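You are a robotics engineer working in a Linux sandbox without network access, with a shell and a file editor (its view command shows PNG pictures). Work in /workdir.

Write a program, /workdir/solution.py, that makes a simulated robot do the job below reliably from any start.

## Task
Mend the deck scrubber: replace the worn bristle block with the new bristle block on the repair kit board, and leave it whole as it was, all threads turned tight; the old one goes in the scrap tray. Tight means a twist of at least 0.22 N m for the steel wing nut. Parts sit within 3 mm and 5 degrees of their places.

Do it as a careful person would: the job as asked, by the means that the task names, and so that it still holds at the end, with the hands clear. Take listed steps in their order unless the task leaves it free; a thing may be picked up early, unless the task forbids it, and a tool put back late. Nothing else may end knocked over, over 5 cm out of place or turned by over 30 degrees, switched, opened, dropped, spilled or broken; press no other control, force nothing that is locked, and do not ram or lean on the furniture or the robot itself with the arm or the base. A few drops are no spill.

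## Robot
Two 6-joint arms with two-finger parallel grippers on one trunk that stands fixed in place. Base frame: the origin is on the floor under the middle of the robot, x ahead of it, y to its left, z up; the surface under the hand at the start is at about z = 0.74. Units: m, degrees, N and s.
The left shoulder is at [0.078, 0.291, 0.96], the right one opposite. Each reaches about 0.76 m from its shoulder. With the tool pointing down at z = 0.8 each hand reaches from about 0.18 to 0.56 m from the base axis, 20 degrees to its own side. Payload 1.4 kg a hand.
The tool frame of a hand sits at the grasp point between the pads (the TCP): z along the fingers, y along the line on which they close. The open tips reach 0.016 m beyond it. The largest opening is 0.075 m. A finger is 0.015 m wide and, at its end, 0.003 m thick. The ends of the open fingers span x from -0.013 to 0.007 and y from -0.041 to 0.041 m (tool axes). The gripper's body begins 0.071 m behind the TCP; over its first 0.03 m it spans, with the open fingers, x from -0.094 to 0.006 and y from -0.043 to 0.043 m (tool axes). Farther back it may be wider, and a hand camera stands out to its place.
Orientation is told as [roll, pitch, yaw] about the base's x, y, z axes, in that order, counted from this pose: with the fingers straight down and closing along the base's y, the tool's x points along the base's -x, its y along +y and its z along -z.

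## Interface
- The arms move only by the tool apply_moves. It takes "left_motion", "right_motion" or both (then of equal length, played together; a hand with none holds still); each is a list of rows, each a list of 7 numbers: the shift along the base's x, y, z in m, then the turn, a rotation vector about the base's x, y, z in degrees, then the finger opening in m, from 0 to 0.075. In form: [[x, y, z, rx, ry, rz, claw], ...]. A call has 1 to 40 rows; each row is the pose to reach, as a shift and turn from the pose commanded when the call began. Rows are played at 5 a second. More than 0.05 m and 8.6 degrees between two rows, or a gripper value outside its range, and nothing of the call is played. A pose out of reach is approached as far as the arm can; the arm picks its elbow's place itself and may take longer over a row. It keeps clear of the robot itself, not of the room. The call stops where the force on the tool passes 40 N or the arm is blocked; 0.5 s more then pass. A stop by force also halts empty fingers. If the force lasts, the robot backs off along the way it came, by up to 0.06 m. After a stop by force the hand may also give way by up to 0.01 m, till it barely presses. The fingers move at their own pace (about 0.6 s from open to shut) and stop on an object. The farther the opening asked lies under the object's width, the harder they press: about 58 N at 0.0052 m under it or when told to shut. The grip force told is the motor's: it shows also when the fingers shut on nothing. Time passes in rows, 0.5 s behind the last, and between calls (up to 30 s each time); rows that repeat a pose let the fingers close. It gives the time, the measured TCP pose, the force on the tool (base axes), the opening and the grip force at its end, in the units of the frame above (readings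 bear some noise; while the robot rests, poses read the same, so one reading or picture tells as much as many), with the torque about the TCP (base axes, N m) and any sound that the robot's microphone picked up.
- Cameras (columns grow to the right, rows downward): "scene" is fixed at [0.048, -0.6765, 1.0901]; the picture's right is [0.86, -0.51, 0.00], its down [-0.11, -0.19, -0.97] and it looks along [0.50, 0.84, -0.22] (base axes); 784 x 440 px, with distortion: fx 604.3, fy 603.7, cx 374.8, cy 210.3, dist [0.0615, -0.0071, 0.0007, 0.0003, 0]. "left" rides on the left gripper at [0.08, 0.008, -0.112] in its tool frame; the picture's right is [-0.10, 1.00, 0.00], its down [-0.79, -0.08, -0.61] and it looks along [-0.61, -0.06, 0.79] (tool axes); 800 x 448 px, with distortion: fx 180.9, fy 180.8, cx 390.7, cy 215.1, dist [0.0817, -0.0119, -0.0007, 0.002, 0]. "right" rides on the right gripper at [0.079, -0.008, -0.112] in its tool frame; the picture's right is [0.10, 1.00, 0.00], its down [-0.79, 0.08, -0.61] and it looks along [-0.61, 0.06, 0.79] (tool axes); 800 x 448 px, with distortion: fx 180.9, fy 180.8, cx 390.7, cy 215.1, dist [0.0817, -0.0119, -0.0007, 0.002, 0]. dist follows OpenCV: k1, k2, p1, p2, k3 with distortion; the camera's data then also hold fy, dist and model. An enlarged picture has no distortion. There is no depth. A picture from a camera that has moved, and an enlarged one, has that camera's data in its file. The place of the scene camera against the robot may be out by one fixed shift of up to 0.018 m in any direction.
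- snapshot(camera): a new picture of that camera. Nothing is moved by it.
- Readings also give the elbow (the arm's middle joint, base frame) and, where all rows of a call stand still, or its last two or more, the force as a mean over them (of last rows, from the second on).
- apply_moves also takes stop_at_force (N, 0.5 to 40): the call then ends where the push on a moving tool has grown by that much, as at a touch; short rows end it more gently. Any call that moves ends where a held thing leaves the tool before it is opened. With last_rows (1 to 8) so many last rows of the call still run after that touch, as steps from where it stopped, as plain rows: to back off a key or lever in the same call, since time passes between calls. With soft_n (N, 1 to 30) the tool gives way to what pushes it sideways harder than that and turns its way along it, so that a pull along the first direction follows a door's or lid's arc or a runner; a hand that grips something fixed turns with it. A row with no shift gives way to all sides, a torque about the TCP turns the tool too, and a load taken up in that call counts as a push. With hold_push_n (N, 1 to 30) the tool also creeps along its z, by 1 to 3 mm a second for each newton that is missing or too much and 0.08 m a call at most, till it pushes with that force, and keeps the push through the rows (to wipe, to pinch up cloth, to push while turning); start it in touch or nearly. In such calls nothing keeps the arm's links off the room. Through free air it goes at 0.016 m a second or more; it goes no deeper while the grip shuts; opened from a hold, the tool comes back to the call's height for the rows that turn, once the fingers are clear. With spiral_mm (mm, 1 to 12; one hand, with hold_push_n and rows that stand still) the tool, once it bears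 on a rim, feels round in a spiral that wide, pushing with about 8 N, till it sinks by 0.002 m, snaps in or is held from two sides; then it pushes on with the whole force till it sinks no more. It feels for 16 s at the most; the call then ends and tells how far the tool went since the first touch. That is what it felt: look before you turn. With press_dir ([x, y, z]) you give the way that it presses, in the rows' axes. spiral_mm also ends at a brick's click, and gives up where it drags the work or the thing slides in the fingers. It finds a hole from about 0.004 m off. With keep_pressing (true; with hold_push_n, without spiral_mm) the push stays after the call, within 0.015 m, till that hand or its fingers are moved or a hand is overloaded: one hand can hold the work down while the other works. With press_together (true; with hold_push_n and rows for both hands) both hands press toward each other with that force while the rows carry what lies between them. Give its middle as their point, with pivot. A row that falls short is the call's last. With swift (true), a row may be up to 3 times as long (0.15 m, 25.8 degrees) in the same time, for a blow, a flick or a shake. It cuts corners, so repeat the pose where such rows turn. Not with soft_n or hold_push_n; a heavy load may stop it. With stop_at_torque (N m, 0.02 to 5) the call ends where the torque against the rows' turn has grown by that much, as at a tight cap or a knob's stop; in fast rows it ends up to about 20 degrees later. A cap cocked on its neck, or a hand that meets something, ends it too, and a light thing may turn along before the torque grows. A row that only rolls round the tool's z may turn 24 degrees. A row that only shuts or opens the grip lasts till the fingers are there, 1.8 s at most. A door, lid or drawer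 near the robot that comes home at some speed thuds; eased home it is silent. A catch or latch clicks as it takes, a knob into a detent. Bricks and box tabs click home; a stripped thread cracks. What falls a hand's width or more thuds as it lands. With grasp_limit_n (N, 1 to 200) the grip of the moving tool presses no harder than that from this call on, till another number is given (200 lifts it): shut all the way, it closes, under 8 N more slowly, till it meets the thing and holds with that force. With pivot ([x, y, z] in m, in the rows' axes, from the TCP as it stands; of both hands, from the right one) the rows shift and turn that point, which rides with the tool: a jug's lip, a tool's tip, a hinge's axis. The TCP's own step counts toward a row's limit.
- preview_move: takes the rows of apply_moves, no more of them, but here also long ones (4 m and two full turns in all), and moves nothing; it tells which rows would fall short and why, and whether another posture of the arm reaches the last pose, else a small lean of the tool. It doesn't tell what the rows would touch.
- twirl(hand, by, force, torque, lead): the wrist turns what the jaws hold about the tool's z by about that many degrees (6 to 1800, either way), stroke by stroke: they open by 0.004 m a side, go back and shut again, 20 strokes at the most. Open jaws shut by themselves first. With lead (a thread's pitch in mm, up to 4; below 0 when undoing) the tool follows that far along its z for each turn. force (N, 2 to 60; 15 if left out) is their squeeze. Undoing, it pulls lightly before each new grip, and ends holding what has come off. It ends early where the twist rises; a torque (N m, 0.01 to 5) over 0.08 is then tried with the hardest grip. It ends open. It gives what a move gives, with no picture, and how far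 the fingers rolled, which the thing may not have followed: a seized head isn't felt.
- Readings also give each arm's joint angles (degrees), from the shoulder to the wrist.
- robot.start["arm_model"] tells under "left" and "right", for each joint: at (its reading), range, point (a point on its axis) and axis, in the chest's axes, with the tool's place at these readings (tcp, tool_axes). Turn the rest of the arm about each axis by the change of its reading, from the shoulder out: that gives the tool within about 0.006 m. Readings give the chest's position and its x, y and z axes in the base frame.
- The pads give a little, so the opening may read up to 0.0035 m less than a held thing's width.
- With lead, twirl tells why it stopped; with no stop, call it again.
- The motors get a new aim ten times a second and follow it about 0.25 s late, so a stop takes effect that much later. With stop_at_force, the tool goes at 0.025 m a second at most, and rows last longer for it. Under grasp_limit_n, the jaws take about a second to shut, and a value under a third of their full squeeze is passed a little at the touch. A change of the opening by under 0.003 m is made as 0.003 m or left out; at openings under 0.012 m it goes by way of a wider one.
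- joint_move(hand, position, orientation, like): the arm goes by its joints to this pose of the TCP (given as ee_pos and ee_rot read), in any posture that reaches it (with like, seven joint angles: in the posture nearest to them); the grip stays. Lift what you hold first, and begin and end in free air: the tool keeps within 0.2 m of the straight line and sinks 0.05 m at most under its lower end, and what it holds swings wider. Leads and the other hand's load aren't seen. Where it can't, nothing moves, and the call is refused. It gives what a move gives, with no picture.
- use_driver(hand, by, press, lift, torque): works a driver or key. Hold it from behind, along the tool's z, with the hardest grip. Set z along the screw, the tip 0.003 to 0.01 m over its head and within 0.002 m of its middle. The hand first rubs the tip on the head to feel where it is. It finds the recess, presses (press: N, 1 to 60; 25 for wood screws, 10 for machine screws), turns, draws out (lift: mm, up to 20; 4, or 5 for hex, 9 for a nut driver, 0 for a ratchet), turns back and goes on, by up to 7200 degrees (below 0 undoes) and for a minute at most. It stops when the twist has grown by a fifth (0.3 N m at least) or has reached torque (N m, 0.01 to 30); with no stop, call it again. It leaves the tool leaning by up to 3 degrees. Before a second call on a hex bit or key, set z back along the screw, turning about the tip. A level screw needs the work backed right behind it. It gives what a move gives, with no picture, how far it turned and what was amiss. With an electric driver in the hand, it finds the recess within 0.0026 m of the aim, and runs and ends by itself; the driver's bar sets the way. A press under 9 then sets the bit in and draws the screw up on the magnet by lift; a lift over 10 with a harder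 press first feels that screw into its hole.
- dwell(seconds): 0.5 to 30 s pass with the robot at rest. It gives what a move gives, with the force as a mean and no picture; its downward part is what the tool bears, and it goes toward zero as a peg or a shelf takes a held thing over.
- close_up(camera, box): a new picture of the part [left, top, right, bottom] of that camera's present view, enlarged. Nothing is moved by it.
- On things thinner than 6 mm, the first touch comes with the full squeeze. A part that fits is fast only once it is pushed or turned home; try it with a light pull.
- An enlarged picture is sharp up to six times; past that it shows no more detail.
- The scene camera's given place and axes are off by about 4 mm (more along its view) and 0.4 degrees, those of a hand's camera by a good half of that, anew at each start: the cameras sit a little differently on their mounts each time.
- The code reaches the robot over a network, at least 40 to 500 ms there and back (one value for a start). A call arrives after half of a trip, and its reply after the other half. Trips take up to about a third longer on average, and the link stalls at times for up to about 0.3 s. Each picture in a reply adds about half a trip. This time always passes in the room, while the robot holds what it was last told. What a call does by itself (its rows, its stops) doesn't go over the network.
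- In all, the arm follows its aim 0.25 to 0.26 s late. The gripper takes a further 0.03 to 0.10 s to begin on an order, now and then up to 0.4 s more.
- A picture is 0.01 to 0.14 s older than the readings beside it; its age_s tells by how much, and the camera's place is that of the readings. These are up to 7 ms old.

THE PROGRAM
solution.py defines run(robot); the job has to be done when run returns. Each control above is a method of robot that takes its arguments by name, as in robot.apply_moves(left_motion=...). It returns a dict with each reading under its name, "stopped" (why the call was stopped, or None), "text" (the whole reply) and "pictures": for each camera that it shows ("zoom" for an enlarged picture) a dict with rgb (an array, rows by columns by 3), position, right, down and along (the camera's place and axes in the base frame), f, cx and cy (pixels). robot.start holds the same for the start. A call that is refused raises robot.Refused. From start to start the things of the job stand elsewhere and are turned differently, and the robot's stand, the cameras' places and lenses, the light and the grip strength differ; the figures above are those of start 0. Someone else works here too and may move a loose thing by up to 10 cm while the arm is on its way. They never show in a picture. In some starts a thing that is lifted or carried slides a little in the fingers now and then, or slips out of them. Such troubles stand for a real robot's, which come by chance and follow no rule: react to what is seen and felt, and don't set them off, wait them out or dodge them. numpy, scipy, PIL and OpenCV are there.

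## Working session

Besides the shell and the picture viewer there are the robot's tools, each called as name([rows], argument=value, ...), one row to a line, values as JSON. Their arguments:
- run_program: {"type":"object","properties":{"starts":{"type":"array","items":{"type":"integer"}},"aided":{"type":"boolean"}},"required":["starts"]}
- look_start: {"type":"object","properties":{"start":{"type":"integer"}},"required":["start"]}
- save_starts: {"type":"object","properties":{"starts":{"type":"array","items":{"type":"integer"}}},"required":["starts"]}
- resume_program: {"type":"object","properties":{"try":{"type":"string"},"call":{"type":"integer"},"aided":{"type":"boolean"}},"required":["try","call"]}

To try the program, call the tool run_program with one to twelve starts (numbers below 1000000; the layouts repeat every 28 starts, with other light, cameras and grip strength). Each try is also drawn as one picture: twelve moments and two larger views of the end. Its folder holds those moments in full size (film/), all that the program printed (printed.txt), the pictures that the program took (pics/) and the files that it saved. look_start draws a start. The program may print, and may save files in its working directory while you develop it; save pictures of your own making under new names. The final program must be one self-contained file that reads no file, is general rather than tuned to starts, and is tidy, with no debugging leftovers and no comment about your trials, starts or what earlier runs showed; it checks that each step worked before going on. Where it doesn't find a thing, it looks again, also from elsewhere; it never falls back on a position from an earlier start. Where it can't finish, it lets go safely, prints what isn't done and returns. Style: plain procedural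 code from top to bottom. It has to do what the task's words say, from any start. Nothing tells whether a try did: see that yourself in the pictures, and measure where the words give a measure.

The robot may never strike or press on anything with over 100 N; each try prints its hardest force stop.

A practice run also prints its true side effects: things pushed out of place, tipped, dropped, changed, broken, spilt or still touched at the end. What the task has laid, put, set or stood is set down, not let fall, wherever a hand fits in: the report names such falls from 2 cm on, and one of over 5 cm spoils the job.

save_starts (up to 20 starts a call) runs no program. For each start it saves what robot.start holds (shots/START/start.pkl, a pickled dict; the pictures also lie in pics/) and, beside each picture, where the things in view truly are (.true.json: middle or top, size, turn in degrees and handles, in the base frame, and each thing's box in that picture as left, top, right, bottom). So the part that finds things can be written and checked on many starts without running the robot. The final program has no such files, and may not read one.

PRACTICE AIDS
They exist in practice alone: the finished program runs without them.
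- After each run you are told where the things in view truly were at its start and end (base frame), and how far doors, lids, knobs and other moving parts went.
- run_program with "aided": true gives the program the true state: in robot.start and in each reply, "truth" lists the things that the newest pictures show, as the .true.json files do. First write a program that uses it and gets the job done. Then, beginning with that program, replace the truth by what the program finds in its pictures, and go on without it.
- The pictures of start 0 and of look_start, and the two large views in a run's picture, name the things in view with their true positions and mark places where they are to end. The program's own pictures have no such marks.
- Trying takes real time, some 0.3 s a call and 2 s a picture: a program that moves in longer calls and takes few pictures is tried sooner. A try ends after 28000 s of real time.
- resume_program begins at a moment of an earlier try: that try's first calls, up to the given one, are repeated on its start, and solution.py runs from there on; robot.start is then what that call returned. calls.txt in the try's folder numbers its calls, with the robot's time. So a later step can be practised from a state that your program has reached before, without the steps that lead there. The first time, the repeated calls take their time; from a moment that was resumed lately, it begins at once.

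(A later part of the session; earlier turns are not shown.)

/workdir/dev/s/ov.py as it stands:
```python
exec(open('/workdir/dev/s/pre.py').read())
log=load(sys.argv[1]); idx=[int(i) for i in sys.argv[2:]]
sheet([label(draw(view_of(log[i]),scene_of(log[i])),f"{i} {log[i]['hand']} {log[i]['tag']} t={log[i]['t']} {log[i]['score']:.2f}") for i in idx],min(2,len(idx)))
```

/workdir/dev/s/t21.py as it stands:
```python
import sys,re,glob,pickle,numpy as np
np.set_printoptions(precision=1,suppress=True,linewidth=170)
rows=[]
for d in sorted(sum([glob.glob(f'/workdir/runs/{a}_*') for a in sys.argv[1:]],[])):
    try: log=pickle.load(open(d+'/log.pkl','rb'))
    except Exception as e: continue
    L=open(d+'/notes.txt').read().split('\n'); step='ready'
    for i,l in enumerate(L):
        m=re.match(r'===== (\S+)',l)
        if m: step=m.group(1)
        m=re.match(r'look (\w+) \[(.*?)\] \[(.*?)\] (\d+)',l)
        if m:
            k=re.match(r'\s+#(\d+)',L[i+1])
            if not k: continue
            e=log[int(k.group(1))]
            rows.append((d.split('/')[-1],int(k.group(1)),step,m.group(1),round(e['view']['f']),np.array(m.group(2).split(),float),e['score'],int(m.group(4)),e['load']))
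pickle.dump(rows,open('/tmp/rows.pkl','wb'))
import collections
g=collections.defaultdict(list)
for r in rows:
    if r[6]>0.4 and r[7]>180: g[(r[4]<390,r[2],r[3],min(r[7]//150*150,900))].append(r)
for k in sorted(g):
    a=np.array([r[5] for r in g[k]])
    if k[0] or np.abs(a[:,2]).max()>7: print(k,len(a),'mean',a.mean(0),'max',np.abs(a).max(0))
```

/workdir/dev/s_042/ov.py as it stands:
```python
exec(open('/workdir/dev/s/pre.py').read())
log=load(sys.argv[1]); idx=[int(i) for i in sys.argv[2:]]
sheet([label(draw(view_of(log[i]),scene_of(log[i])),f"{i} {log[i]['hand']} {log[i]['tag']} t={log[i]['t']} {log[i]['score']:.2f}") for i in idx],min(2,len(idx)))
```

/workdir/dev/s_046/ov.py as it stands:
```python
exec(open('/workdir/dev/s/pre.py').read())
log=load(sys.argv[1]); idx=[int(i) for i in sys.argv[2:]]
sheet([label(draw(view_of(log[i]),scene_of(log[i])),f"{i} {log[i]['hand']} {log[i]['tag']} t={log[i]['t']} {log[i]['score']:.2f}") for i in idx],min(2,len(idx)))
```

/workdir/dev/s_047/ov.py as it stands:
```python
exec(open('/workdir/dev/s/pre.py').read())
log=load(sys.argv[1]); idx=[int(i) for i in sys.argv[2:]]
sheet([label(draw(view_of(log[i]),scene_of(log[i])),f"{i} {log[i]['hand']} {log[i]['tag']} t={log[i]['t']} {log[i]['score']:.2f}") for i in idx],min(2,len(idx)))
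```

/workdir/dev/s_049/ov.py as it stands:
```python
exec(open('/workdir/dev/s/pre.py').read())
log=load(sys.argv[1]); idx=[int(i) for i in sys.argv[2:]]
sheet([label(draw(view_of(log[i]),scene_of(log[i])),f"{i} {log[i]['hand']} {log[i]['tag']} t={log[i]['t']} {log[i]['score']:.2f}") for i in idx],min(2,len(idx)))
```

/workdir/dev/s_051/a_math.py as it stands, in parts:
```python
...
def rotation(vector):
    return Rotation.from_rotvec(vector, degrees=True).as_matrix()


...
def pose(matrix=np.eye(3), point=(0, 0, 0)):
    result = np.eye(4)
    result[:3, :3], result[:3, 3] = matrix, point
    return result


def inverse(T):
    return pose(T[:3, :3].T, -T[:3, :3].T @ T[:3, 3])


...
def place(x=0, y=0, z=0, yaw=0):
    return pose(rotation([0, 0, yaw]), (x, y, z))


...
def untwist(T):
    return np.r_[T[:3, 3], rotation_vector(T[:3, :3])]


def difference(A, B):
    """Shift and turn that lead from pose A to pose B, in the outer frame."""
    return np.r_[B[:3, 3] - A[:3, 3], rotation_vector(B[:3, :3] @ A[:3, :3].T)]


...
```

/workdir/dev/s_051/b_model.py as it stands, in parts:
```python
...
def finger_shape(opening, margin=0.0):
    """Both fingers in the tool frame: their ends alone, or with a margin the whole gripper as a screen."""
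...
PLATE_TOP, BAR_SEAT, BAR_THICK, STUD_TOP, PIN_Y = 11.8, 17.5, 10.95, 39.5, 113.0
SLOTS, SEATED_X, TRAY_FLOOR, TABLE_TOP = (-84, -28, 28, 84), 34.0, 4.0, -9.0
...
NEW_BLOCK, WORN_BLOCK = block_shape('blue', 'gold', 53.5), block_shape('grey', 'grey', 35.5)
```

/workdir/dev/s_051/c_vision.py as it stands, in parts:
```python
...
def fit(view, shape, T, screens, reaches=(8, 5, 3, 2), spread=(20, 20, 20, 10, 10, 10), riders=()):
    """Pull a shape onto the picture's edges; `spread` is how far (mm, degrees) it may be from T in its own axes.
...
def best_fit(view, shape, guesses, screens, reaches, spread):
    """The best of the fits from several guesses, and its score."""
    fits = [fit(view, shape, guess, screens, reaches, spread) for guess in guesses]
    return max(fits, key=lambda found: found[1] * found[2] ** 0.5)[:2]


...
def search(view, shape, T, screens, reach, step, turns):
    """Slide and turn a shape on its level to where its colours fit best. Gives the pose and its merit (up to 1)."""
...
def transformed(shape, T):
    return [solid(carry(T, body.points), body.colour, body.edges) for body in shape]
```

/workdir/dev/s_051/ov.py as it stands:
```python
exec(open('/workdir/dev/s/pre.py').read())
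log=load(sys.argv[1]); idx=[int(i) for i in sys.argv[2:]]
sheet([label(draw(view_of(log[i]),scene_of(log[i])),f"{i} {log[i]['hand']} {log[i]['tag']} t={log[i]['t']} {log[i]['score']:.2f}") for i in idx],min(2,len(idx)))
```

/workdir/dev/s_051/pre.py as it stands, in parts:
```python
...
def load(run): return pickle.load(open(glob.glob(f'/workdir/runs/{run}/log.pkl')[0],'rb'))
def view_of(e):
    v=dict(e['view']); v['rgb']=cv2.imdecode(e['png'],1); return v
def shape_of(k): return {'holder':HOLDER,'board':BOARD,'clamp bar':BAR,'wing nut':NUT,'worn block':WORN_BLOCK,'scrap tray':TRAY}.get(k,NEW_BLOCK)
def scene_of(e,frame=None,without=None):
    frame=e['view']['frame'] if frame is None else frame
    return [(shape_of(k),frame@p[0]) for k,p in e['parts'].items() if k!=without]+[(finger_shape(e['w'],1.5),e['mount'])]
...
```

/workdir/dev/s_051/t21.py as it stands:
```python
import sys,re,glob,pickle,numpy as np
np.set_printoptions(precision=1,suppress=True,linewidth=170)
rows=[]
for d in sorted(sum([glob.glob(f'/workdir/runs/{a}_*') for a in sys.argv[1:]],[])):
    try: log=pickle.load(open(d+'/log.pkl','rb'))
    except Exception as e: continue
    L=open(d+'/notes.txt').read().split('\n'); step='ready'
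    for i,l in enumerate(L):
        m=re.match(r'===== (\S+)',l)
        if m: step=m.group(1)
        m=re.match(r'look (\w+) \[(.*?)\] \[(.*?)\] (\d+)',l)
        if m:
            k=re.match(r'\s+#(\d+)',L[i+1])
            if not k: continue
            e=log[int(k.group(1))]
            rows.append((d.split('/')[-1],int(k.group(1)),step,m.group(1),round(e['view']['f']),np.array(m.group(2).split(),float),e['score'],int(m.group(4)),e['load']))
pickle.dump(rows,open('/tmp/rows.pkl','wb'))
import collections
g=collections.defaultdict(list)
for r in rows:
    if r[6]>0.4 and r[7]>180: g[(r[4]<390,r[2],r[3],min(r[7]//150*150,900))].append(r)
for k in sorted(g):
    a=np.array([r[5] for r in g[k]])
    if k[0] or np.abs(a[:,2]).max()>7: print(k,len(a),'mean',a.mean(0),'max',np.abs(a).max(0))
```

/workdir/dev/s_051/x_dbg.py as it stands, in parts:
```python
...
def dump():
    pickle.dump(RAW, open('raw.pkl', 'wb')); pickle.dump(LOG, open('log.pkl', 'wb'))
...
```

```bash
cd /workdir/dev/s; grep -B12 -A14 "TROUBLE" /workdir/runs/051_start8032/notes.txt | cut -c1-190; grep -B12 -A14 "TROUBLE" /workdir/runs/051_start8026/notes.txt | cut -c1-190
```

```text
see clamp bar [ 1.59 -2.34 39.3  11.12 -1.2  -1.55] 0.15
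      #162 c449 t623
see clamp bar [-79.74   0.7    0.34   0.65   0.44  -0.48] 0.86
      #163 c449 t623
see clamp bar [-79.55   0.56   0.43  -0.11  -0.59  -0.4 ] 0.85
      #164 c449 t623
see clamp bar [-79.78 -10.42   0.71  -0.52   0.25  -0.4 ] 0.74
      #165 c449 t623
look left [ 3.52  0.08 15.21  3.22  7.54  0.85] [0.27 0.34 0.34 0.34 0.34 0.34 0.14 0.16 0.24 0.32 0.28] 635
      #166 c452 t629
look left [ 3.12  0.06 13.28  2.43  7.03  0.7 ] [0.33 0.33 0.33 0.32 0.32 0.33 0.15 0.19 0.23 0.28 0.31] 636
      #167 c454 t632
TROUBLE the left hand has lost sight of the holder 635.1
CHECKPOINT trouble455 call 455 t 635.1
holder left [461.45  20.83 749.  ] 44.0 0.54
look left [ 2.82  1.46  1.79 -0.13  0.2  -2.72] [0.51 0.51 0.51] 687
      #168 c458 t638
look left [ 4.19 -2.51 -2.89 -1.2  -0.19  0.15] [0.33 0.34 0.38 0.47] 574
      #169 c461 t642
see clamp bar [-79.25  -0.65  -1.84  -0.53   0.94  -0.66] 0.86
      #170 c461 t642
   merits [0.73 0.57 0.38]
see clamp bar [-79.05   7.33  -1.67  -3.1    0.23  -0.45] 0.81
      #171 c461 t642
see clamp bar [  2.46  -1.62  10.78  -3.03 -11.98  -0.69] 0.28
      #172 c461 t642
see clamp bar [ 1.21 -1.52 39.04 10.26 -0.87 -1.72] 0.17
      #222 c543 t893
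see clamp bar [ 0.75  1.57 20.32  0.51 -1.81  0.03] 0.87
      #223 c543 t893
   merits [0.76 0.73 0.6 ]
see clamp bar [ 0.75  1.77 20.37  0.44 -1.82  0.03] 0.89
      #224 c543 t893
CHECKPOINT put_bar_back call 543 t 892.7
===== put_nut_back 892.7
look left [-1.6  -0.46 -0.17  0.32 -0.47  0.2 ] [0.6  0.6  0.59] 536
      #225 c546 t898
see wing nut [-23.81  58.69  11.8   -0.     0.    -1.53] 0.28
      #226 c546 t898
TROUBLE the wing nut is not where it was 898.2
CHECKPOINT trouble546 call 546 t 898.2
look left [ 1.55 -0.12  0.18 -0.11  1.02 -0.36] [0.67 0.68 0.68] 627
      #227 c549 t903
   merits [0.4  0.3  0.28 0.23 0.22 0.2  0.19 0.14 0.19 0.21 0.24 0.25 0.22 0.2  0.25]
see wing nut [-23.1   52.72  11.82  -0.01   0.34  -0.57] 0.64
      #228 c549 t903
look left [-0.39  2.5  -0.49 -0.17 -0.89  0.52] [0.55 0.6  0.62] 453
      #229 c552 t908
see wing nut [-23.36  52.63  11.79  -0.     0.    -0.27] 0.6
      #230 c552 t908
look left [ 0.84 -0.58 -0.36 -0.16  1.03 -0.14] [0.59 0.59 0.58] 484
      #231 c554 t911
see wing nut [-23.3   53.09  11.77   0.     0.    -1.06] 0.55
      #232 c554 t911
```

```bash
cd /workdir/dev/s; awk '/put_bar_back/{p=1} p' /workdir/runs/051_start8032/notes.txt | grep -E "^look|^=====|TROUBLE|descend|held" | head -20 | cut -c1-170; grep -n -A3 "===== put_bar_back" /workdir/runs/051_start8032/notes.txt | cut -c1-150; python3 ov.py 051_start8032 157 166 169 167; for d in /workdir/runs/0{48,49,50,51}_*; do awk '/^see new block/{l=$0} /CHECKPOINT fit_new_block/{print l}' $d/notes.txt | sed "s|^|$(basename $d) |"; done | cut -c1-110
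```

```text
===== put_bar_back 614.4
look left [ 2.68 -4.16  2.46 -0.33 -0.22  0.16] [0.23 0.54 0.54] 564
look left [ 3.52  0.08 15.21  3.22  7.54  0.85] [0.27 0.34 0.34 0.34 0.34 0.34 0.14 0.16 0.24 0.32 0.28] 635
look left [ 3.12  0.06 13.28  2.43  7.03  0.7 ] [0.33 0.33 0.33 0.32 0.32 0.33 0.15 0.19 0.23 0.28 0.31] 636
TROUBLE the left hand has lost sight of the holder 635.1
look left [ 2.82  1.46  1.79 -0.13  0.2  -2.72] [0.51 0.51 0.51] 687
look left [ 4.19 -2.51 -2.89 -1.2  -0.19  0.15] [0.33 0.34 0.38 0.47] 574
look left [ 0.49 -0.64  3.03  1.16  0.25  0.37] [0.32 0.57 0.23] 630
   descend [ 0.32 -0.74 -0.01]
   held clamp bar [-0.42  0.64  1.15  0.61  1.97 -0.21] all [-0.42  0.64  1.15  0.61  1.97 -0.21] w 21.8 at [-79.93   0.48   0.71] 0.79
look left [-0.52  0.45 -1.19  0.26  0.03 -0.14] [0.53 0.52 0.45] 675
   held clamp bar [-0.22 -1.76 -1.77 -0.59  0.75  0.17] all [-0.71 -1.1  -0.64  0.02  2.72 -0.03] w 21.8 at [-81.63   1.02  33.94] 0.79
look left [-0.18 -0.14 -0.22  0.46  0.05  0.06] [0.53 0.53 0.44] 676
   held clamp bar [-0.08 -0.13 -0.13 -0.02  0.49 -0.  ] all [-0.8  -1.23 -0.76 -0.    3.21 -0.03] w 21.8 at [-80.55   0.55  39.26] 0.78
   held clamp bar [ 0.31 -0.66 -0.63 -0.02 -2.02  0.01] all [-0.52 -1.89 -1.4  -0.02  1.19 -0.03] w 21.8 at [-66.78  -3.03  43.06] 0.74
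   held clamp bar [ 0.06  1.09  0.87  0.21  0.31 -0.09] all [-0.44 -0.8  -0.54  0.19  1.5  -0.12] w 21.8 at [-39.57  -5.85  42.9 ] 0.69
look left [-0.53  0.11  0.03  0.93 -0.06  0.11] [0.59 0.58 0.59] 551
   held clamp bar [-0.08  0.6   0.63  0.23  1.02 -0.05] all [-0.51 -0.21  0.1   0.42  2.52 -0.17] w 21.8 at [-40.25  -5.02  37.01] 0.71
look left [ 0.98  0.   -0.71  0.5  -0.01  0.12] [0.57 0.56 0.57] 535
   held clamp bar [-0.03 -1.05 -0.76 -0.18 -0.46  0.04] all [-0.58 -1.26 -0.66  0.24  2.06 -0.13] w 21.8 at [-38.27  -9.26  37.42] 0.71
448:===== put_bar_back 614.4
449-look left [ 2.68 -4.16  2.46 -0.33 -0.22  0.16] [0.23 0.54 0.54] 564
450-      #158 c449 t623
451-see clamp bar [-79.54   0.79   0.58   0.42  -0.6   -0.43] 0.86
048_start50020 see new block [ 35.41 -27.6   13.67  -0.02  -4.64   0.48] 0.7
048_start50021 see new block [ 35.61 -27.05  12.96   0.75  -4.26   0.63] 0.68
048_start50022 see new block [ 35.51 -27.44  10.45   0.1    1.13   0.14] 0.7
048_start50023 see new block [ 35.63 -27.06  13.19   0.27  -4.09   0.44] 0.68
048_start50024 see new block [ 36.31 -27.3   10.41  -0.24   1.15   0.04] 0.65
048_start50025 see new block [ 35.39 -27.06  14.11   0.5   -4.61   0.41] 0.56
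048_start50026 see new block [ 35.77 -28.15  11.05  -0.38   0.11   0.99] 0.65
048_start50027 see new block [ 35.97 -26.95  13.45   0.96  -5.31   0.69] 0.73
048_start50028 see new block [ 35.12 -27.21  11.05   0.16  -1.2    0.42] 0.65
048_start50029 see new block [ 36.01 -28.68  11.94  -0.47  -1.62   0.42] 0.64
048_start50031 see new block [ 35.8  -27.74  11.56  -0.74  -0.31  -0.16] 0.65
049_start50024 see new block [ 35.79 -27.29  13.28   0.72  -4.99   0.25] 0.59
049_start50030 see new block [ 35.55 -27.39  10.32   0.12   1.57   0.89] 0.67
049_start7002 see new block [ 35.92 -27.21  13.37   0.09  -5.02   0.17] 0.68
049_start7006 see new block [ 35.29 -27.4   11.1   -0.58  -1.19  -0.07] 0.62
049_start7008 see new block [ 35.58 -27.86  13.64  -1.04  -4.8   -0.39] 0.62
049_start7022 see new block [ 35.01 -28.29   9.97  -0.06   0.7    0.28] 0.62
049_start7023 see new block [ 36.59 -27.46  11.11  -0.74  -0.77  -0.33] 0.61
049_start7024 see new block [ 34.48 -28.63  10.22   0.1    1.6    0.14] 0.65
049_start7025 see new block [ 35.94 -27.31  10.3    0.16   0.92   0.11] 0.63
049_start7026 see new block [ 36.23 -27.03  10.52   0.25   0.64   0.51] 0.63
049_start7027 see new block [ 35.99 -27.93  10.27   0.68   1.15   1.05] 0.67
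049_start82 see new block [ 35.77 -27.99  12.17  -1.32  -0.78  -0.87] 0.56
050_start8012 see new block [ 34.48 -27.99   9.74  -0.39   1.86  -0.37] 0.64
050_start8013 see new block [ 34.77 -27.    10.57   0.45   0.69   0.57] 0.65
050_start8014 see new block [ 36.41 -27.5   11.15  -0.37  -0.56   0.36] 0.62
050_start8015 see new block [ 35.76 -27.11  13.31   0.51  -5.09  -0.11] 0.76
050_start8016 see new block [ 38.68 -28.    14.    -1.7   -3.93  -0.49] 0.4
050_start8017 see new block [ 36.25 -27.39  10.17  -0.07   0.87  -0.14] 0.6
050_start8018 see new block [ 35.04 -27.88  12.66   0.22  -4.05   0.32] 0.65
050_start8019 see new block [ 34.7  -27.47   9.93   0.08   1.03  -0.01] 0.58
050_start8020 see new block [ 34.68 -28.24  10.3    0.12   1.07   0.33] 0.63
050_start8021 see new block [ 35.32 -28.42  10.98  -0.06   0.54   0.11] 0.68
050_start8022 see new block [ 35.31 -27.72  13.27  -0.76  -4.09  -0.29] 0.64
050_start8023 see new block [ 35.75 -27.41  10.4   -0.06   1.16  -0.14] 0.61
051_start8024 see new block [ 35.84 -27.1   12.95   0.24  -4.71   0.07] 0.71
051_start8025 see new block [ 33.48 -29.27  13.6   -0.85  -0.74  -0.43] 0.62
051_start8026 see new block [ 35.89 -27.69  11.04   0.12  -0.     0.93] 0.65
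051_start8027 see new block [ 35.92 -27.23  13.39   0.16  -5.2    0.21] 0.71
051_start8028 see new block [ 34.88 -28.    10.33   0.21   0.61   0.33] 0.6
051_start8029 see new block [ 36.06 -27.8   11.13  -1.08   0.01  -0.95] 0.59
051_start8030 see new block [ 35.75 -27.51  13.28  -0.25  -4.85  -0.39] 0.69
051_start8031 see new block [ 34.83 -27.37   9.89  -0.3    1.29   0.22] 0.66
051_start8032 see new block [ 34.52 -28.35  10.32   0.45   1.26   0.56] 0.6
051_start8033 see new block [ 35.97 -27.77  10.06  -0.69   1.12  -0.51] 0.61
051_start8034 see new block [ 36.37 -27.45  10.71  -0.27   0.03  -0.05] 0.61
051_start8035 see new block [ 36.19 -27.57  10.01  -0.28   1.28  -0.04] 0.65
```

View /tmp/m.png

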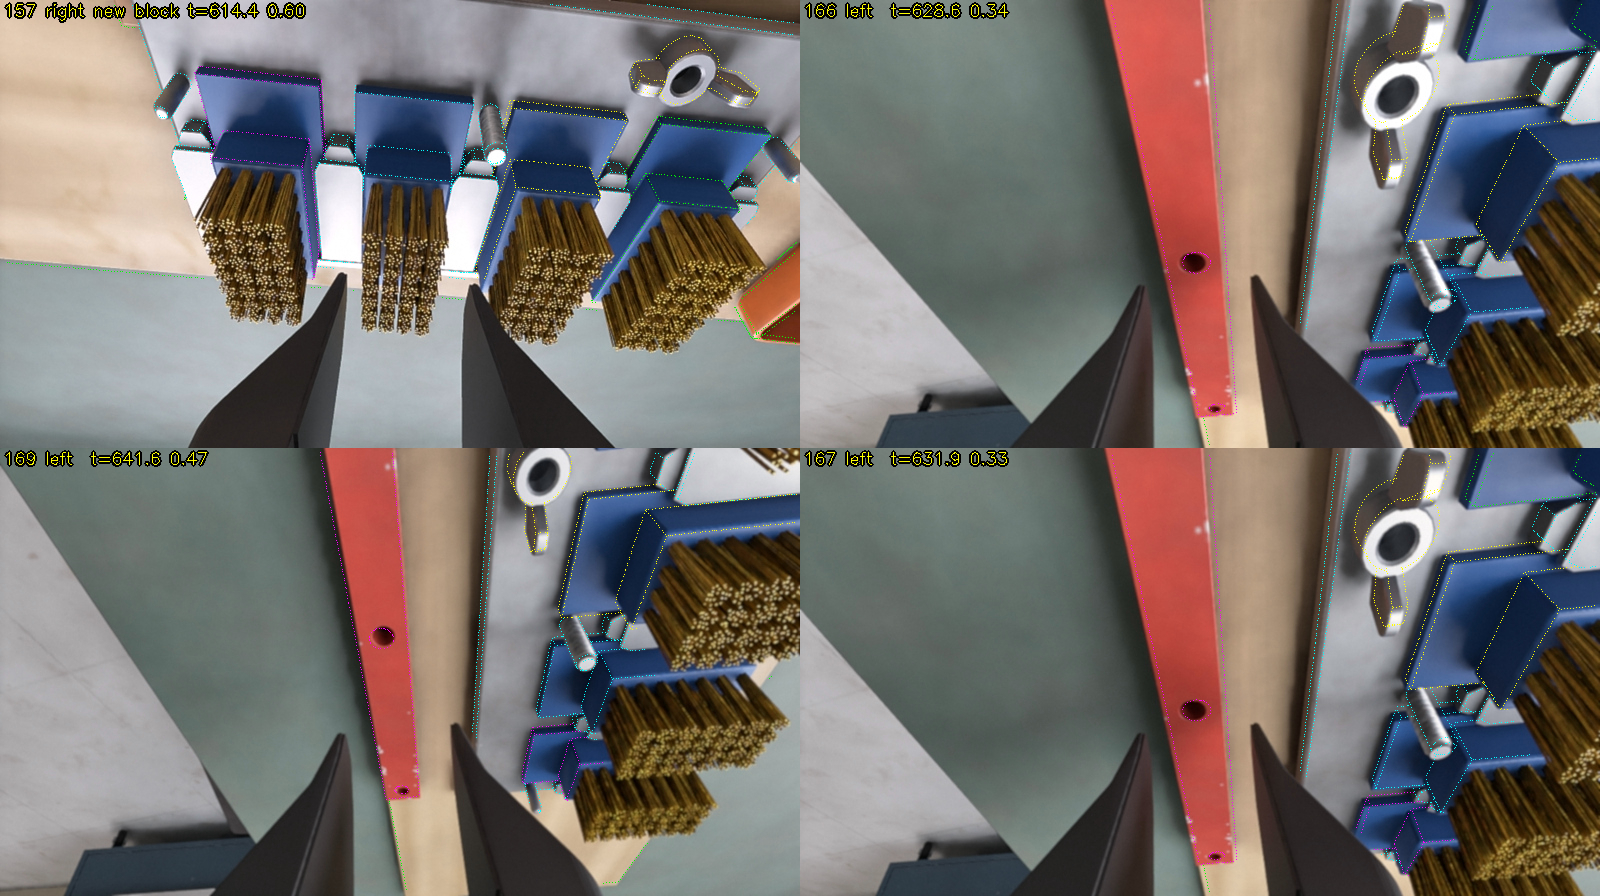

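```bash
cd /workdir/dev/s; python3 t21.py 048 049 050 051 >/dev/null; cat > t22.py <<'E'
exec(open('/workdir/dev/s/pre.py').read())
rows=pickle.load(open('/tmp/rows.pkl','rb'))
sel=[r for r in rows if r[2]!='ready' and not (r[2]=='scrap_worn_block' and r[4]<390) and r[8] is None and (r[6]<0.42 or abs(r[5][2])>7 or np.abs(r[5][3:]).max()>3)]
print(len(rows),len(sel), sum(r[6]<=0.4 for r in rows))
cache={}
def setup(r):
    if r[0] not in cache: cache.clear(); cache[r[0]]=load(r[0])
    e=cache[r[0]][r[1]]; v=view_of(e); d=r[5]
    if r[6]>0.4 and r[7]>180:
        seen=inverse(v['frame'])@e['mount']; prior=pose(rotation(-d[3:])@seen[:3,:3],seen[:3,3]-d[:3]); v['frame']=e['mount']@inverse(prior)
    fixed=[b for k,p in e['parts'].items() if p[1] for b in transformed(shape_of(k),p[0])]
    loose=[(shape_of(k),p[0]) for k,p in e['parts'].items() if not p[1] and k!=e['load']]
    return e,v,fixed,loose,[(finger_shape(e['w'],1.5),e['mount'])]
if __name__=='__main__':
  for r in sel[int(sys.argv[1])::2]:
    e,v,fixed,loose,fing=setup(r); out=[]
    t0=inverse(v['frame'])@e['mount']
    for reaches,spread in (((7,5,3,2,2),(3,3,3,.5,.5,.5)),((4,3,2,2),(20,20,20,10,10,10)),((10,7,5,3,2,2),(2,2,1,.15,.15,.15))):
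        T,s,c=fit(v,fixed,v['frame'],fing,reaches,spread,riders=loose)
        T,s,c=fit(v,fixed,T,fing,(3,2,2),riders=loose)
        d=difference(t0,inverse(T)@e['mount']); out.append('%.2f z%5.1f r%3.1f'%(s,d[2],np.linalg.norm(d[3:])))
    print(r[0][:14],r[1],r[2][:8],'was %.2f z%5.1f r%3.1f'%(r[6],r[5][2],np.linalg.norm(r[5][3:])),'|',' | '.join(out),flush=True)
E
(python3 t22.py 0 > /tmp/a0 &  python3 t22.py 1 > /tmp/a1; wait); head -1 /tmp/a0; tail -q -n +2 /tmp/a0 /tmp/a1 | sort -k3,3 -k1,1 | head -120
```

```text
4251 60 16
048_start50023 140 fit_new_ was 0.71 z -7.8 r1.8 | 0.61 z-10.6 r2.4 | 0.43 z -8.4 r1.7 | 0.48 z -3.3 r2.0
048_start50025 122 fit_new_ was 0.57 z 10.2 r3.5 | 0.31 z  7.4 r1.3 | 0.28 z  1.4 r2.9 | 0.27 z  1.8 r1.4
048_start50028 124 fit_new_ was 0.34 z-24.8 r1.5 | 0.15 z -0.7 r0.7 | 0.14 z  0.2 r1.7 | 0.20 z -4.2 r1.7
050_start8012 128 fit_new_ was 0.34 z-15.6 r3.2 | 0.19 z  4.7 r2.0 | 0.16 z  6.8 r3.1 | 0.20 z  4.9 r1.8
051_start8025 142 fit_new_ was 0.55 z  8.1 r2.4 | 0.54 z  8.3 r2.4 | 0.50 z  1.3 r2.5 | 0.54 z  7.4 r2.4
051_start8028 133 fit_new_ was 0.35 z-10.0 r2.1 | 0.17 z -7.1 r0.6 | 0.13 z -0.3 r1.0 | 0.18 z  0.4 r1.0
048_start50020 157 put_bar_ was 0.62 z -9.1 r1.0 | 0.31 z  3.4 r4.3 | 0.30 z -7.0 r3.1 | 0.37 z -3.0 r0.6
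048_start50021 156 put_bar_ was 0.47 z -4.4 r4.3 | 0.29 z  0.7 r0.9 | 0.34 z -0.6 r1.7 | 0.29 z  0.5 r1.0
048_start50022 190 put_bar_ was 0.63 z-11.7 r1.0 | 0.31 z -0.4 r0.5 | 0.34 z -1.2 r1.1 | 0.31 z -0.5 r0.3
048_start50023 164 put_bar_ was 0.42 z -8.9 r5.6 | 0.25 z  0.1 r0.5 | 0.31 z -2.4 r0.6 | 0.24 z  0.5 r0.6
048_start50023 172 put_bar_ was 0.57 z -8.2 r2.9 | 0.29 z -3.7 r1.2 | 0.27 z -5.2 r1.9 | 0.41 z -5.3 r1.7
048_start50024 170 put_bar_ was 0.62 z-10.7 r0.9 | 0.22 z  7.7 r2.7 | 0.21 z  2.2 r2.1 | 0.22 z -0.4 r0.7
048_start50024 207 put_bar_ was 0.35 z  0.9 r1.2 | 0.34 z -0.8 r1.1 | 0.30 z -3.0 r1.7 | 0.30 z -1.6 r1.1
048_start50026 166 put_bar_ was 0.44 z -3.9 r6.0 | 0.34 z -2.2 r0.6 | 0.31 z  0.7 r2.5 | 0.29 z -1.9 r1.0
048_start50026 174 put_bar_ was 0.57 z -8.9 r3.1 | 0.30 z -4.9 r2.0 | 0.27 z -3.5 r2.5 | 0.57 z -8.5 r3.0
048_start50027 163 put_bar_ was 0.40 z -5.7 r6.7 | 0.23 z  1.4 r1.5 | 0.29 z -2.0 r1.0 | 0.25 z  0.1 r0.8
048_start50027 171 put_bar_ was 0.60 z-10.5 r3.5 | 0.24 z  1.4 r0.8 | 0.24 z -5.5 r3.6 | 0.22 z -2.9 r2.0
048_start50029 171 put_bar_ was 0.52 z -9.7 r1.6 | 0.29 z -1.7 r1.6 | 0.32 z  2.7 r4.1 | 0.39 z  0.4 r2.2
049_start50024 182 put_bar_ was 0.63 z -7.5 r0.7 | 0.28 z -2.1 r1.5 | 0.21 z -4.2 r3.1 | 0.64 z -7.6 r0.6
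049_start7002 154 put_bar_ was 0.63 z-12.1 r1.2 | 0.29 z -0.9 r0.7 | 0.33 z -0.8 r1.2 | 0.30 z -0.9 r0.5
049_start7006 155 put_bar_ was 0.43 z -6.2 r3.7 | 0.30 z  0.8 r0.8 | 0.34 z -1.8 r1.2 | 0.31 z  0.4 r0.8
049_start7008 166 put_bar_ was 0.47 z -6.4 r3.3 | 0.30 z  1.0 r2.4 | 0.32 z  1.8 r3.5 | 0.26 z  0.9 r1.3
049_start7022 175 put_bar_ was 0.57 z-11.3 r0.7 | 0.26 z -6.0 r1.1 | 0.22 z -4.0 r1.1 | 0.29 z -0.2 r0.9
049_start7023 183 put_bar_ was 0.67 z-11.1 r1.0 | 0.40 z -0.6 r1.4 | 0.34 z  0.5 r1.7 | 0.38 z -0.1 r0.2
049_start7025 157 put_bar_ was 0.66 z-10.7 r0.7 | 0.37 z  1.0 r1.3 | 0.34 z  0.1 r0.5 | 0.36 z  1.7 r1.5
049_start7026 186 put_bar_ was 0.53 z-14.8 r0.6 | 0.23 z  3.7 r1.4 | 0.24 z  5.2 r3.2 | 0.24 z  4.4 r1.6
049_start7027 162 put_bar_ was 0.56 z-18.9 r1.6 | 0.29 z -1.8 r1.4 | 0.22 z  2.8 r3.8 | 0.21 z -1.4 r0.2
049_start82 165 put_bar_ was 0.41 z -7.0 r3.8 | 0.29 z -1.1 r1.6 | 0.32 z -3.0 r1.2 | 0.29 z -1.5 r0.6
050_start8012 172 put_bar_ was 0.46 z 10.2 r4.2 | 0.29 z  8.9 r1.9 | 0.35 z -8.3 r5.5 | 0.38 z  7.6 r1.7
050_start8014 176 put_bar_ was 0.46 z -9.0 r3.5 | 0.17 z  2.3 r0.7 | 0.15 z -3.5 r0.4 | 0.15 z  2.1 r1.5
050_start8015 171 put_bar_ was 0.58 z-10.6 r0.7 | 0.39 z  2.7 r4.2 | 0.33 z -1.1 r1.6 | 0.38 z  3.1 r3.9
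050_start8016 186 put_bar_ was 0.36 z -5.1 r3.3 | 0.40 z -0.4 r1.1 | 0.33 z -1.2 r1.2 | 0.42 z  0.6 r1.2
050_start8017 160 put_bar_ was 0.46 z 11.8 r5.5 | 0.48 z -0.3 r0.7 | 0.47 z -1.1 r1.1 | 0.47 z -0.4 r0.7
050_start8017 168 put_bar_ was 0.62 z -7.8 r2.9 | 0.33 z -2.5 r1.2 | 0.31 z -3.2 r2.6 | 0.63 z -7.8 r2.9
050_start8018 173 put_bar_ was 0.58 z-10.6 r1.2 | 0.25 z  1.6 r0.5 | 0.31 z  0.3 r1.1 | 0.26 z -0.3 r0.7
050_start8020 169 put_bar_ was 0.42 z -6.5 r5.8 | 0.29 z  7.0 r2.0 | 0.28 z  0.3 r0.9 | 0.30 z -5.8 r0.6
050_start8020 177 put_bar_ was 0.62 z -8.6 r2.6 | 0.24 z -5.1 r1.7 | 0.25 z -5.5 r2.9 | 0.62 z -8.5 r2.5
050_start8023 172 put_bar_ was 0.68 z-13.2 r0.6 | 0.33 z -1.9 r0.4 | 0.36 z -3.1 r0.8 | 0.40 z -1.5 r1.6
051_start8029 151 put_bar_ was 0.49 z  6.8 r3.6 | 0.59 z  2.8 r1.1 | 0.59 z  2.9 r1.2 | 0.52 z  0.7 r1.2
051_start8032 166 put_bar_ was 0.34 z 15.2 r8.2 | 0.31 z  3.1 r1.8 | 0.32 z -2.6 r1.0 | 0.56 z -0.1 r0.5
051_start8032 167 put_bar_ was 0.33 z 13.3 r7.5 | 0.28 z  2.3 r1.8 | 0.32 z -2.0 r0.7 | 0.55 z -0.2 r0.5
051_start8033 176 put_bar_ was 0.42 z 13.0 r5.8 | 0.63 z  2.0 r0.9 | 0.41 z  1.6 r0.7 | 0.63 z  1.9 r0.9
051_start8033 184 put_bar_ was 0.59 z -7.6 r2.9 | 0.59 z -7.5 r2.8 | 0.24 z  2.5 r2.2 | 0.59 z -7.5 r2.8
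048_start50025 255 put_nut_ was 0.65 z  7.2 r2.0 | 0.56 z  4.8 r1.8 | 0.19 z  1.5 r2.4 | 0.56 z  5.8 r1.1
050_start8012 276 put_nut_ was 0.66 z  7.8 r1.8 | 0.17 z -0.3 r3.0 | 0.22 z -2.5 r2.5 | 0.17 z  3.4 r0.6
048_start50020 98 scrap_wo was 0.49 z -7.3 r1.7 | 0.28 z -2.9 r1.2 | 0.22 z -1.3 r0.7 | 0.50 z -6.9 r1.7
048_start50021 94 scrap_wo was 0.52 z-12.5 r2.5 | 0.19 z -3.3 r1.5 | 0.15 z -0.3 r0.8 | 0.19 z -6.2 r0.5
049_start50030 94 scrap_wo was 0.52 z -8.8 r1.6 | 0.20 z -4.8 r0.6 | 0.18 z -0.8 r0.5 | 0.29 z -8.4 r0.6
049_start7006 95 scrap_wo was 0.54 z-12.9 r2.5 | 0.17 z -1.3 r0.7 | 0.20 z -0.3 r1.0 | 0.19 z -2.5 r1.0
049_start7022 115 scrap_wo was 0.49 z-11.0 r3.6 | 0.13 z  3.3 r0.6 | 0.14 z -0.3 r1.8 | 0.14 z  3.8 r0.4
049_start7026 142 scrap_wo was 0.53 z-13.1 r1.8 | 0.21 z  1.8 r1.0 | 0.19 z -0.4 r0.6 | 0.20 z -0.9 r0.6
049_start82 120 scrap_wo was 0.35 z -7.1 r3.9 | 0.17 z -4.0 r1.5 | 0.17 z -1.8 r1.8 | 0.17 z -3.2 r0.7
049_start82 121 scrap_wo was 0.44 z-11.3 r1.5 | 0.16 z -3.5 r1.3 | 0.17 z  0.1 r1.9 | 0.15 z -5.1 r0.4
050_start8014 111 scrap_wo was 0.32 z-13.3 r4.3 | 0.13 z  0.0 r1.7 | 0.11 z  0.2 r1.6 | 0.12 z -1.5 r0.7
050_start8014 112 scrap_wo was 0.32 z-13.5 r5.8 | 0.13 z  0.8 r1.5 | 0.13 z  0.2 r2.4 | 0.13 z -1.8 r0.7
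050_start8014 116 scrap_wo was 0.40 z-17.3 r4.0 | 0.15 z -2.2 r0.4 | 0.16 z -1.4 r0.5 | 0.16 z -1.0 r0.6
050_start8014 117 scrap_wo was 0.42 z-18.0 r3.4 | 0.15 z -2.5 r0.6 | 0.15 z -1.1 r0.4 | 0.18 z -1.7 r0.9
049_start7022 86 take_bar was 0.58 z  2.9 r3.2 | 0.46 z  1.8 r0.7 | 0.32 z -0.2 r0.6 | 0.46 z  1.8 r0.7
051_start8024 67 take_bar was 0.62 z  3.3 r3.5 | 0.37 z -1.1 r1.6 | 0.22 z -1.0 r1.1 | 0.44 z -0.8 r1.4
051_start8027 20 take_nut was 0.70 z -1.1 r4.0 | 0.26 z -1.1 r0.8 | 0.29 z -2.7 r0.9 | 0.28 z -2.3 r1.0
```

```bash
cd /workdir/dev/s; cat > t23.py <<'E'
import sys
src=open('/workdir/dev/s/t22.py').read().split("if __name__")[0]; exec(src)
sel=[r for r in rows if r[0].startswith('051') and r[2]!='ready' and r[8] is None]
res=[]; t=time.time()
for r in sel[int(sys.argv[1])::2]:
    e,v,fixed,loose,fing=setup(r); t0=inverse(v['frame'])@e['mount']; out=[]
    T,s0,c=fit(v,fixed,v['frame'],fing,(7,5,3,2,2),riders=loose); out.append((s0,difference(t0,inverse(T)@e['mount'])))
    T=fit(v,fixed,v['frame'],fing,(10,7,5,3),(2,2,1,.15,.15,.15),riders=loose)[0]
    T,s,c=fit(v,fixed,T,fing,(3,2,2),riders=loose); out.append((s,difference(t0,inverse(T)@e['mount'])))
    res.append((r,out))
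    if time.time()-t>520: break
pickle.dump(res,open('/tmp/res%s.pkl'%sys.argv[1],'wb')); print(len(res),len(sel),time.time()-t)
E
(python3 t23.py 0 &  python3 t23.py 1; wait); python3 - <<'E'
import pickle,numpy as np
np.set_printoptions(precision=1,suppress=True,linewidth=170)
res=pickle.load(open('/tmp/res0.pkl','rb'))+pickle.load(open('/tmp/res1.pkl','rb'))
was=np.array([r[6] for r,o in res]); a=np.array([o[0][0] for r,o in res]); b=np.array([o[1][0] for r,o in res])
print(len(res),'near good',np.mean(a>was-0.04),'tight good',np.mean(b>was-0.04),'tight better',np.sum(b>was+0.03))
for r,o in res:
    if o[1][0]>r[6]+0.03: print(r[0],r[1],r[2],r[6].round(2),r[5],round(o[1][0],2),o[1][1])
E
```

```text
4251 60 16
339 678 75.96957850456238
4251 60 16
339 678 76.27699112892151
678 near good 0.8849557522123894 tight good 0.9380530973451328 tight better 14
051_start8024 32 take_nut_off 0.7 [ 0.  -0.5 -0.6  0.5  0.4 -0.1] 0.73 [ 0.  -0.2 -0.4  0.3  0.4 -0.1]
051_start8025 81 take_bar_off 0.46 [ 1.5  0.1 -0.8  0.   0.9  0.3] 0.71 [-0.7  0.5 -1.1 -0.2  0.2  0.4]
051_start8025 89 take_bar_off 0.46 [ 1.8 -1.4 -0.7 -0.3  0.8  0.1] 0.69 [ 3.1 -1.8 -0.7 -0.2  1.3  0.2]
051_start8026 74 take_nut_off 0.66 [-0.4 -0.3 -0.1 -0.   0.2 -0.2] 0.71 [-0.4 -0.3 -0.1 -0.   0.2 -0.2]
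051_start8032 167 put_bar_back 0.33 [ 3.1  0.1 13.3  2.4  7.   0.7] 0.55 [ 1.9 -0.1 -0.1  0.3  0.2  0.4]
051_start8032 169 put_bar_back 0.47 [ 4.2 -2.5 -2.9 -1.2 -0.2  0.1] 0.54 [ 3.4 -3.1 -0.7  0.2 -0.4  0.3]
051_start8024 53 take_nut_off 0.59 [ 1.2 -0.6 -0.9 -0.1  0.1  0.3] 0.63 [ 1.2 -0.8  0.2  0.1 -0.   0.2]
051_start8027 56 take_nut_off 0.64 [ 1.  -0.7 -0.3  0.6  0.9 -0.3] 0.68 [ 1.1 -0.   0.1 -0.2  0.9 -0.1]
051_start8028 242 put_nut_back 0.6 [-0.4 -1.9  0.1  0.  -0.6 -0.1] 0.64 [-0.4 -1.8  0.1  0.  -0.5 -0.1]
051_start8029 258 put_nut_back 0.59 [-1.8 -1.2  0.5 -0.5  0.5 -0.6] 0.62 [-1.8 -1.3  0.2 -0.5 -0.2 -0.6]
051_start8032 166 put_bar_back 0.34 [ 3.5  0.1 15.2  3.2  7.5  0.8] 0.56 [ 2.  -0.2 -0.1  0.3  0.2  0.4]
051_start8033 176 put_bar_back 0.42 [ 5.  -3.5 13.   1.5  5.5  0.5] 0.62 [ 0.4 -2.6  2.1 -0.2  0.9  0. ]
051_start8035 32 take_nut_off 0.7 [ 2.1 -1.5 -0.5  0.7  0.6  0. ] 0.76 [ 2.2 -0.1  1.5 -0.1  0.2  0.2]
051_start8035 104 take_bar_off 0.53 [-0.5  0.1  0.4 -0.1 -0.2 -0.3] 0.57 [-0.   0.2  0.9 -0.2  0.  -0.4]
```

```bash
cd /workdir/dev/s; python3 - <<'E'
import pickle,re,numpy as np
np.set_printoptions(precision=2,suppress=True,linewidth=170)
res=pickle.load(open('/tmp/res0.pkl','rb'))+pickle.load(open('/tmp/res1.pkl','rb'))
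N={}
for r,o in res:
    if r[0] not in N: N[r[0]]=open(f'/workdir/runs/{r[0]}/notes.txt').read()
    m=re.search(r'^look \w+ \[.*?\] \[(.*?)\] \d+\n\s+#%d '%r[1],N[r[0]],re.M); s=np.array(m.group(1).split(),float)
    new=max(o[1][0],s[1:].max())
    if new<r[6]-0.025: print(r[0],r[1],r[2],s,round(o[1][0],2),r[5],o[1][1])
E
```

```text
051_start8025 29 take_nut_off [0.66 0.63 0.62] 0.63 [ 3.02 -2.49  1.5   0.92  1.87 -0.1 ] [ 2.19 -1.07  2.74 -0.07  0.78  0.  ]
051_start8035 17 take_nut_off [0.72 0.62 0.62] 0.62 [ 1.56  1.2  -0.54  0.44  1.91 -0.1 ] [ 0.33  1.56 -0.54  0.21  0.93  0.14]
051_start8027 68 take_nut_off [0.66 0.63 0.61] 0.6 [ 2.06  1.35 -1.48 -1.27  0.88  0.28] [ 1.93 -0.46 -1.68 -0.16  0.81  0.1 ]
051_start8029 151 put_bar_back [0.49 0.41 0.4 ] 0.45 [ 4.05 -0.    6.76  0.39  3.55  0.01] [-0.26 -0.88  1.93 -0.03  0.7   0.78]
051_start8034 26 take_nut_off [0.71 0.67 0.68] 0.67 [ 0.13 -0.44 -1.75 -0.05  0.99  0.05] [ 0.21  0.08 -0.21  0.28  0.7  -0.05]
```

```bash
cd /workdir/dev/s; cat > t24.py <<'E'
exec(open('/workdir/dev/s/pre.py').read())
import re
for d in sorted(glob.glob('/workdir/runs/05[01]_*')+glob.glob('/workdir/runs/049_*')):
    N=open(d+'/notes.txt').read(); log=None
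    for m in re.finditer(r'^see new block \[(.*?)\] (\S+)\n\s+#(\d+) .*\n(TROUBLE the new block is not home|CHECKPOINT fit_new_block)',N,re.M):
        log=log or load(d.split('/')[-1]); e=log[int(m.group(3))]; v=view_of(e)
        y=min(SLOTS,key=lambda s:abs(s-e['parts']['new block'][0][1,3]))
        T,s=best_fit(v,NEW_BLOCK,[v['frame']@place(SEATED_X,y,PLATE_TOP)],scene_of(e,without='new block'),(10,6,3,2),(4,1,1,1,1,1))
        print(d.split('/')[-1],m.group(4)[:7],np.array(m.group(1).split(),float)[[0,2,4]],m.group(2),'| seat',untwist(inverse(v['frame'])@T)[[0,2,4]],round(s,2))
E
python3 t24.py; grep -n "def register" -A 32 e_find.py; grep -n "^def fit" -A 3 c_vision.py
```

```text
049_start50024 CHECKPO [35.79 13.28 -4.99] 0.59 | seat [36.12 10.92 -0.03] 0.6
049_start50030 CHECKPO [35.55 10.32  1.57] 0.67 | seat [35.8  11.28 -0.01] 0.67
049_start7002 CHECKPO [35.92 13.37 -5.02] 0.68 | seat [35.99 11.3  -0.17] 0.61
049_start7006 CHECKPO [35.29 11.1  -1.19] 0.62 | seat [31.88 11.02 -0.43] 0.5
049_start7008 CHECKPO [35.58 13.64 -4.8 ] 0.62 | seat [36.06 11.16 -0.15] 0.6
049_start7022 CHECKPO [35.01  9.97  0.7 ] 0.62 | seat [36.21 11.2  -0.35] 0.58
049_start7023 CHECKPO [36.59 11.11 -0.77] 0.61 | seat [36.53 11.06 -0.56] 0.6
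049_start7024 CHECKPO [34.48 10.22  1.6 ] 0.65 | seat [34.86 11.35 -0.41] 0.65
049_start7025 CHECKPO [35.94 10.3   0.92] 0.63 | seat [36.03 11.14 -0.21] 0.6
049_start7026 CHECKPO [36.23 10.52  0.64] 0.63 | seat [36.21 11.16 -0.2 ] 0.65
049_start7027 CHECKPO [35.99 10.27  1.15] 0.67 | seat [35.61 11.25  0.39] 0.68
049_start82 CHECKPO [35.77 12.17 -0.78] 0.56 | seat [36.19 11.19  0.01] 0.69
050_start8012 CHECKPO [34.48  9.74  1.86] 0.64 | seat [35.92 11.28  0.03] 0.58
050_start8013 CHECKPO [34.77 10.57  0.69] 0.65 | seat [35.86 11.4  -0.02] 0.56
050_start8014 CHECKPO [36.41 11.15 -0.56] 0.62 | seat [36.3  11.05 -0.28] 0.64
050_start8015 CHECKPO [35.76 13.31 -5.09] 0.76 | seat [35.8  11.09  0.08] 0.67
050_start8016 CHECKPO [38.68 14.   -3.93] 0.4 | seat [35.91 11.29 -0.07] 0.66
050_start8017 CHECKPO [36.25 10.17  0.87] 0.6 | seat [36.29 11.03 -0.23] 0.55
050_start8018 CHECKPO [35.04 12.66 -4.05] 0.65 | seat [35.58 10.94 -0.24] 0.61
050_start8019 CHECKPO [34.7   9.93  1.03] 0.58 | seat [35.99 11.01 -0.05] 0.57
050_start8020 CHECKPO [34.68 10.3   1.07] 0.63 | seat [34.52 11.2   0.28] 0.62
050_start8021 CHECKPO [35.32 10.98  0.54] 0.68 | seat [35.37 11.18  0.2 ] 0.67
050_start8022 CHECKPO [35.31 13.27 -4.09] 0.64 | seat [35.77 11.2   0.05] 0.65
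050_start8023 CHECKPO [35.75 10.4   1.16] 0.61 | seat [35.78 11.23  0.08] 0.63
051_start8024 CHECKPO [35.84 12.95 -4.71] 0.71 | seat [36.23 10.78 -0.05] 0.63
051_start8025 TROUBLE [32.39 16.12 -2.9 ] 0.57 | seat [36.48 11.37 -0.35] 0.61
051_start8025 CHECKPO [33.48 13.6  -0.74] 0.62 | seat [35.64 11.66  0.16] 0.47
051_start8026 CHECKPO [35.89 11.04 -0.  ] 0.65 | seat [35.87 11.27 -0.26] 0.65
051_start8027 CHECKPO [35.92 13.39 -5.2 ] 0.71 | seat [36.  11.1  0.1] 0.63
051_start8028 CHECKPO [34.88 10.33  0.61] 0.6 | seat [36.16 11.21 -0.16] 0.56
051_start8029 CHECKPO [36.06 11.13  0.01] 0.59 | seat [36.24 11.28 -0.42] 0.61
051_start8030 CHECKPO [35.75 13.28 -4.85] 0.69 | seat [36.17 11.01 -0.04] 0.59
051_start8031 CHECKPO [34.83  9.89  1.29] 0.66 | seat [35.94 11.23  0.04] 0.66
051_start8032 CHECKPO [34.52 10.32  1.26] 0.6 | seat [36.01 11.44  0.05] 0.45
051_start8033 CHECKPO [35.97 10.06  1.12] 0.61 | seat [36.2  10.94 -0.25] 0.61
051_start8034 CHECKPO [36.37 10.71  0.03] 0.61 | seat [36.39 10.95 -0.28] 0.62
051_start8035 TROUBLE [19.81 10.69  1.41] 0.68 | seat [33.47 11.8  -0.19] 0.38
051_start8035 CHECKPO [36.19 10.01  1.28] 0.65 | seat [36.42 10.88 -0.17] 0.66
56:def register(hand, view, frame, far):
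57-    """Fit the holder and all that sits in it; from far off first along with the board, on which it has some play."""
58-    fixed, fingers = assembly(hand.job), hand_screens(hand)
59-    loose = [(part.shape, part.pose) for part in known_parts(hand.job, hand.load) if not part.fixed]
60-    if far:
61-        on_board = [(shape, T) for shape, T in loose if shape is not BOARD]
62-        frame = fit(view, fixed + BOARD, frame, fingers, (20, 12, 7), riders=on_board)[0]
63-    return fit(view, fixed, frame, fingers, (5, 3, 2, 2) if far else (7, 5, 3, 2, 2), riders=loose)
64-
65-
66-def frame_guesses(hand, view):
67-    yield from around(view['frame'], 5) + around(view['frame'], 11)[1:]
68-    yield view['frame'] @ search(view, assembly(hand.job), place(), hand_screens(hand), 40, 4, range(-6, 7, 3))[0]
69-
70-
71-def align(hand, view):
72-    """Bring the view and the hand's belief into line with the holder, if enough of it shows. False if that fails."""
73-    if len(outline(view, assembly(hand.job), view['frame'], hand_screens(hand))[0]) < 240:
74-        note('look skipped', len(outline(view, assembly(hand.job), view['frame'], hand_screens(hand))[0])); record(hand, view)  # DBG
75-        return True
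76-    fits = [register(hand, view, view['frame'], False)]
77-    for guess in frame_guesses(hand, view):
78-        fits.append(register(hand, view, guess, True))
79-        frame, score, count = max(fits, key=lambda found: found[1] * (found[2] > 180))
80-        if len(fits) >= 3 and score > 0.47:
81-            break
82-    note('look', hand.name, difference(true_pose(hand), inverse(frame) @ hand.mount), np.array([f[1] for f in fits]), count)  # DBG
83-    view['score'] = score  # DBG
84-    if score > 0.4 and count > 180:
85-        view['frame'] = frame
86-        learn(hand, inverse(frame) @ hand.mount)
87-    record(hand, view)  # DBG
88-    return view['frame'] is frame
132:def fit(view, shape, T, screens, reaches=(8, 5, 3, 2), spread=(20, 20, 20, 10, 10, 10), riders=()):
133-    """Pull a shape onto the picture's edges; `spread` is how far (mm, degrees) it may be from T in its own axes.
134-
135-    Screens and riders may hide it; the riders' poses count from the shape's. Gives the pose, the share of the visible
```

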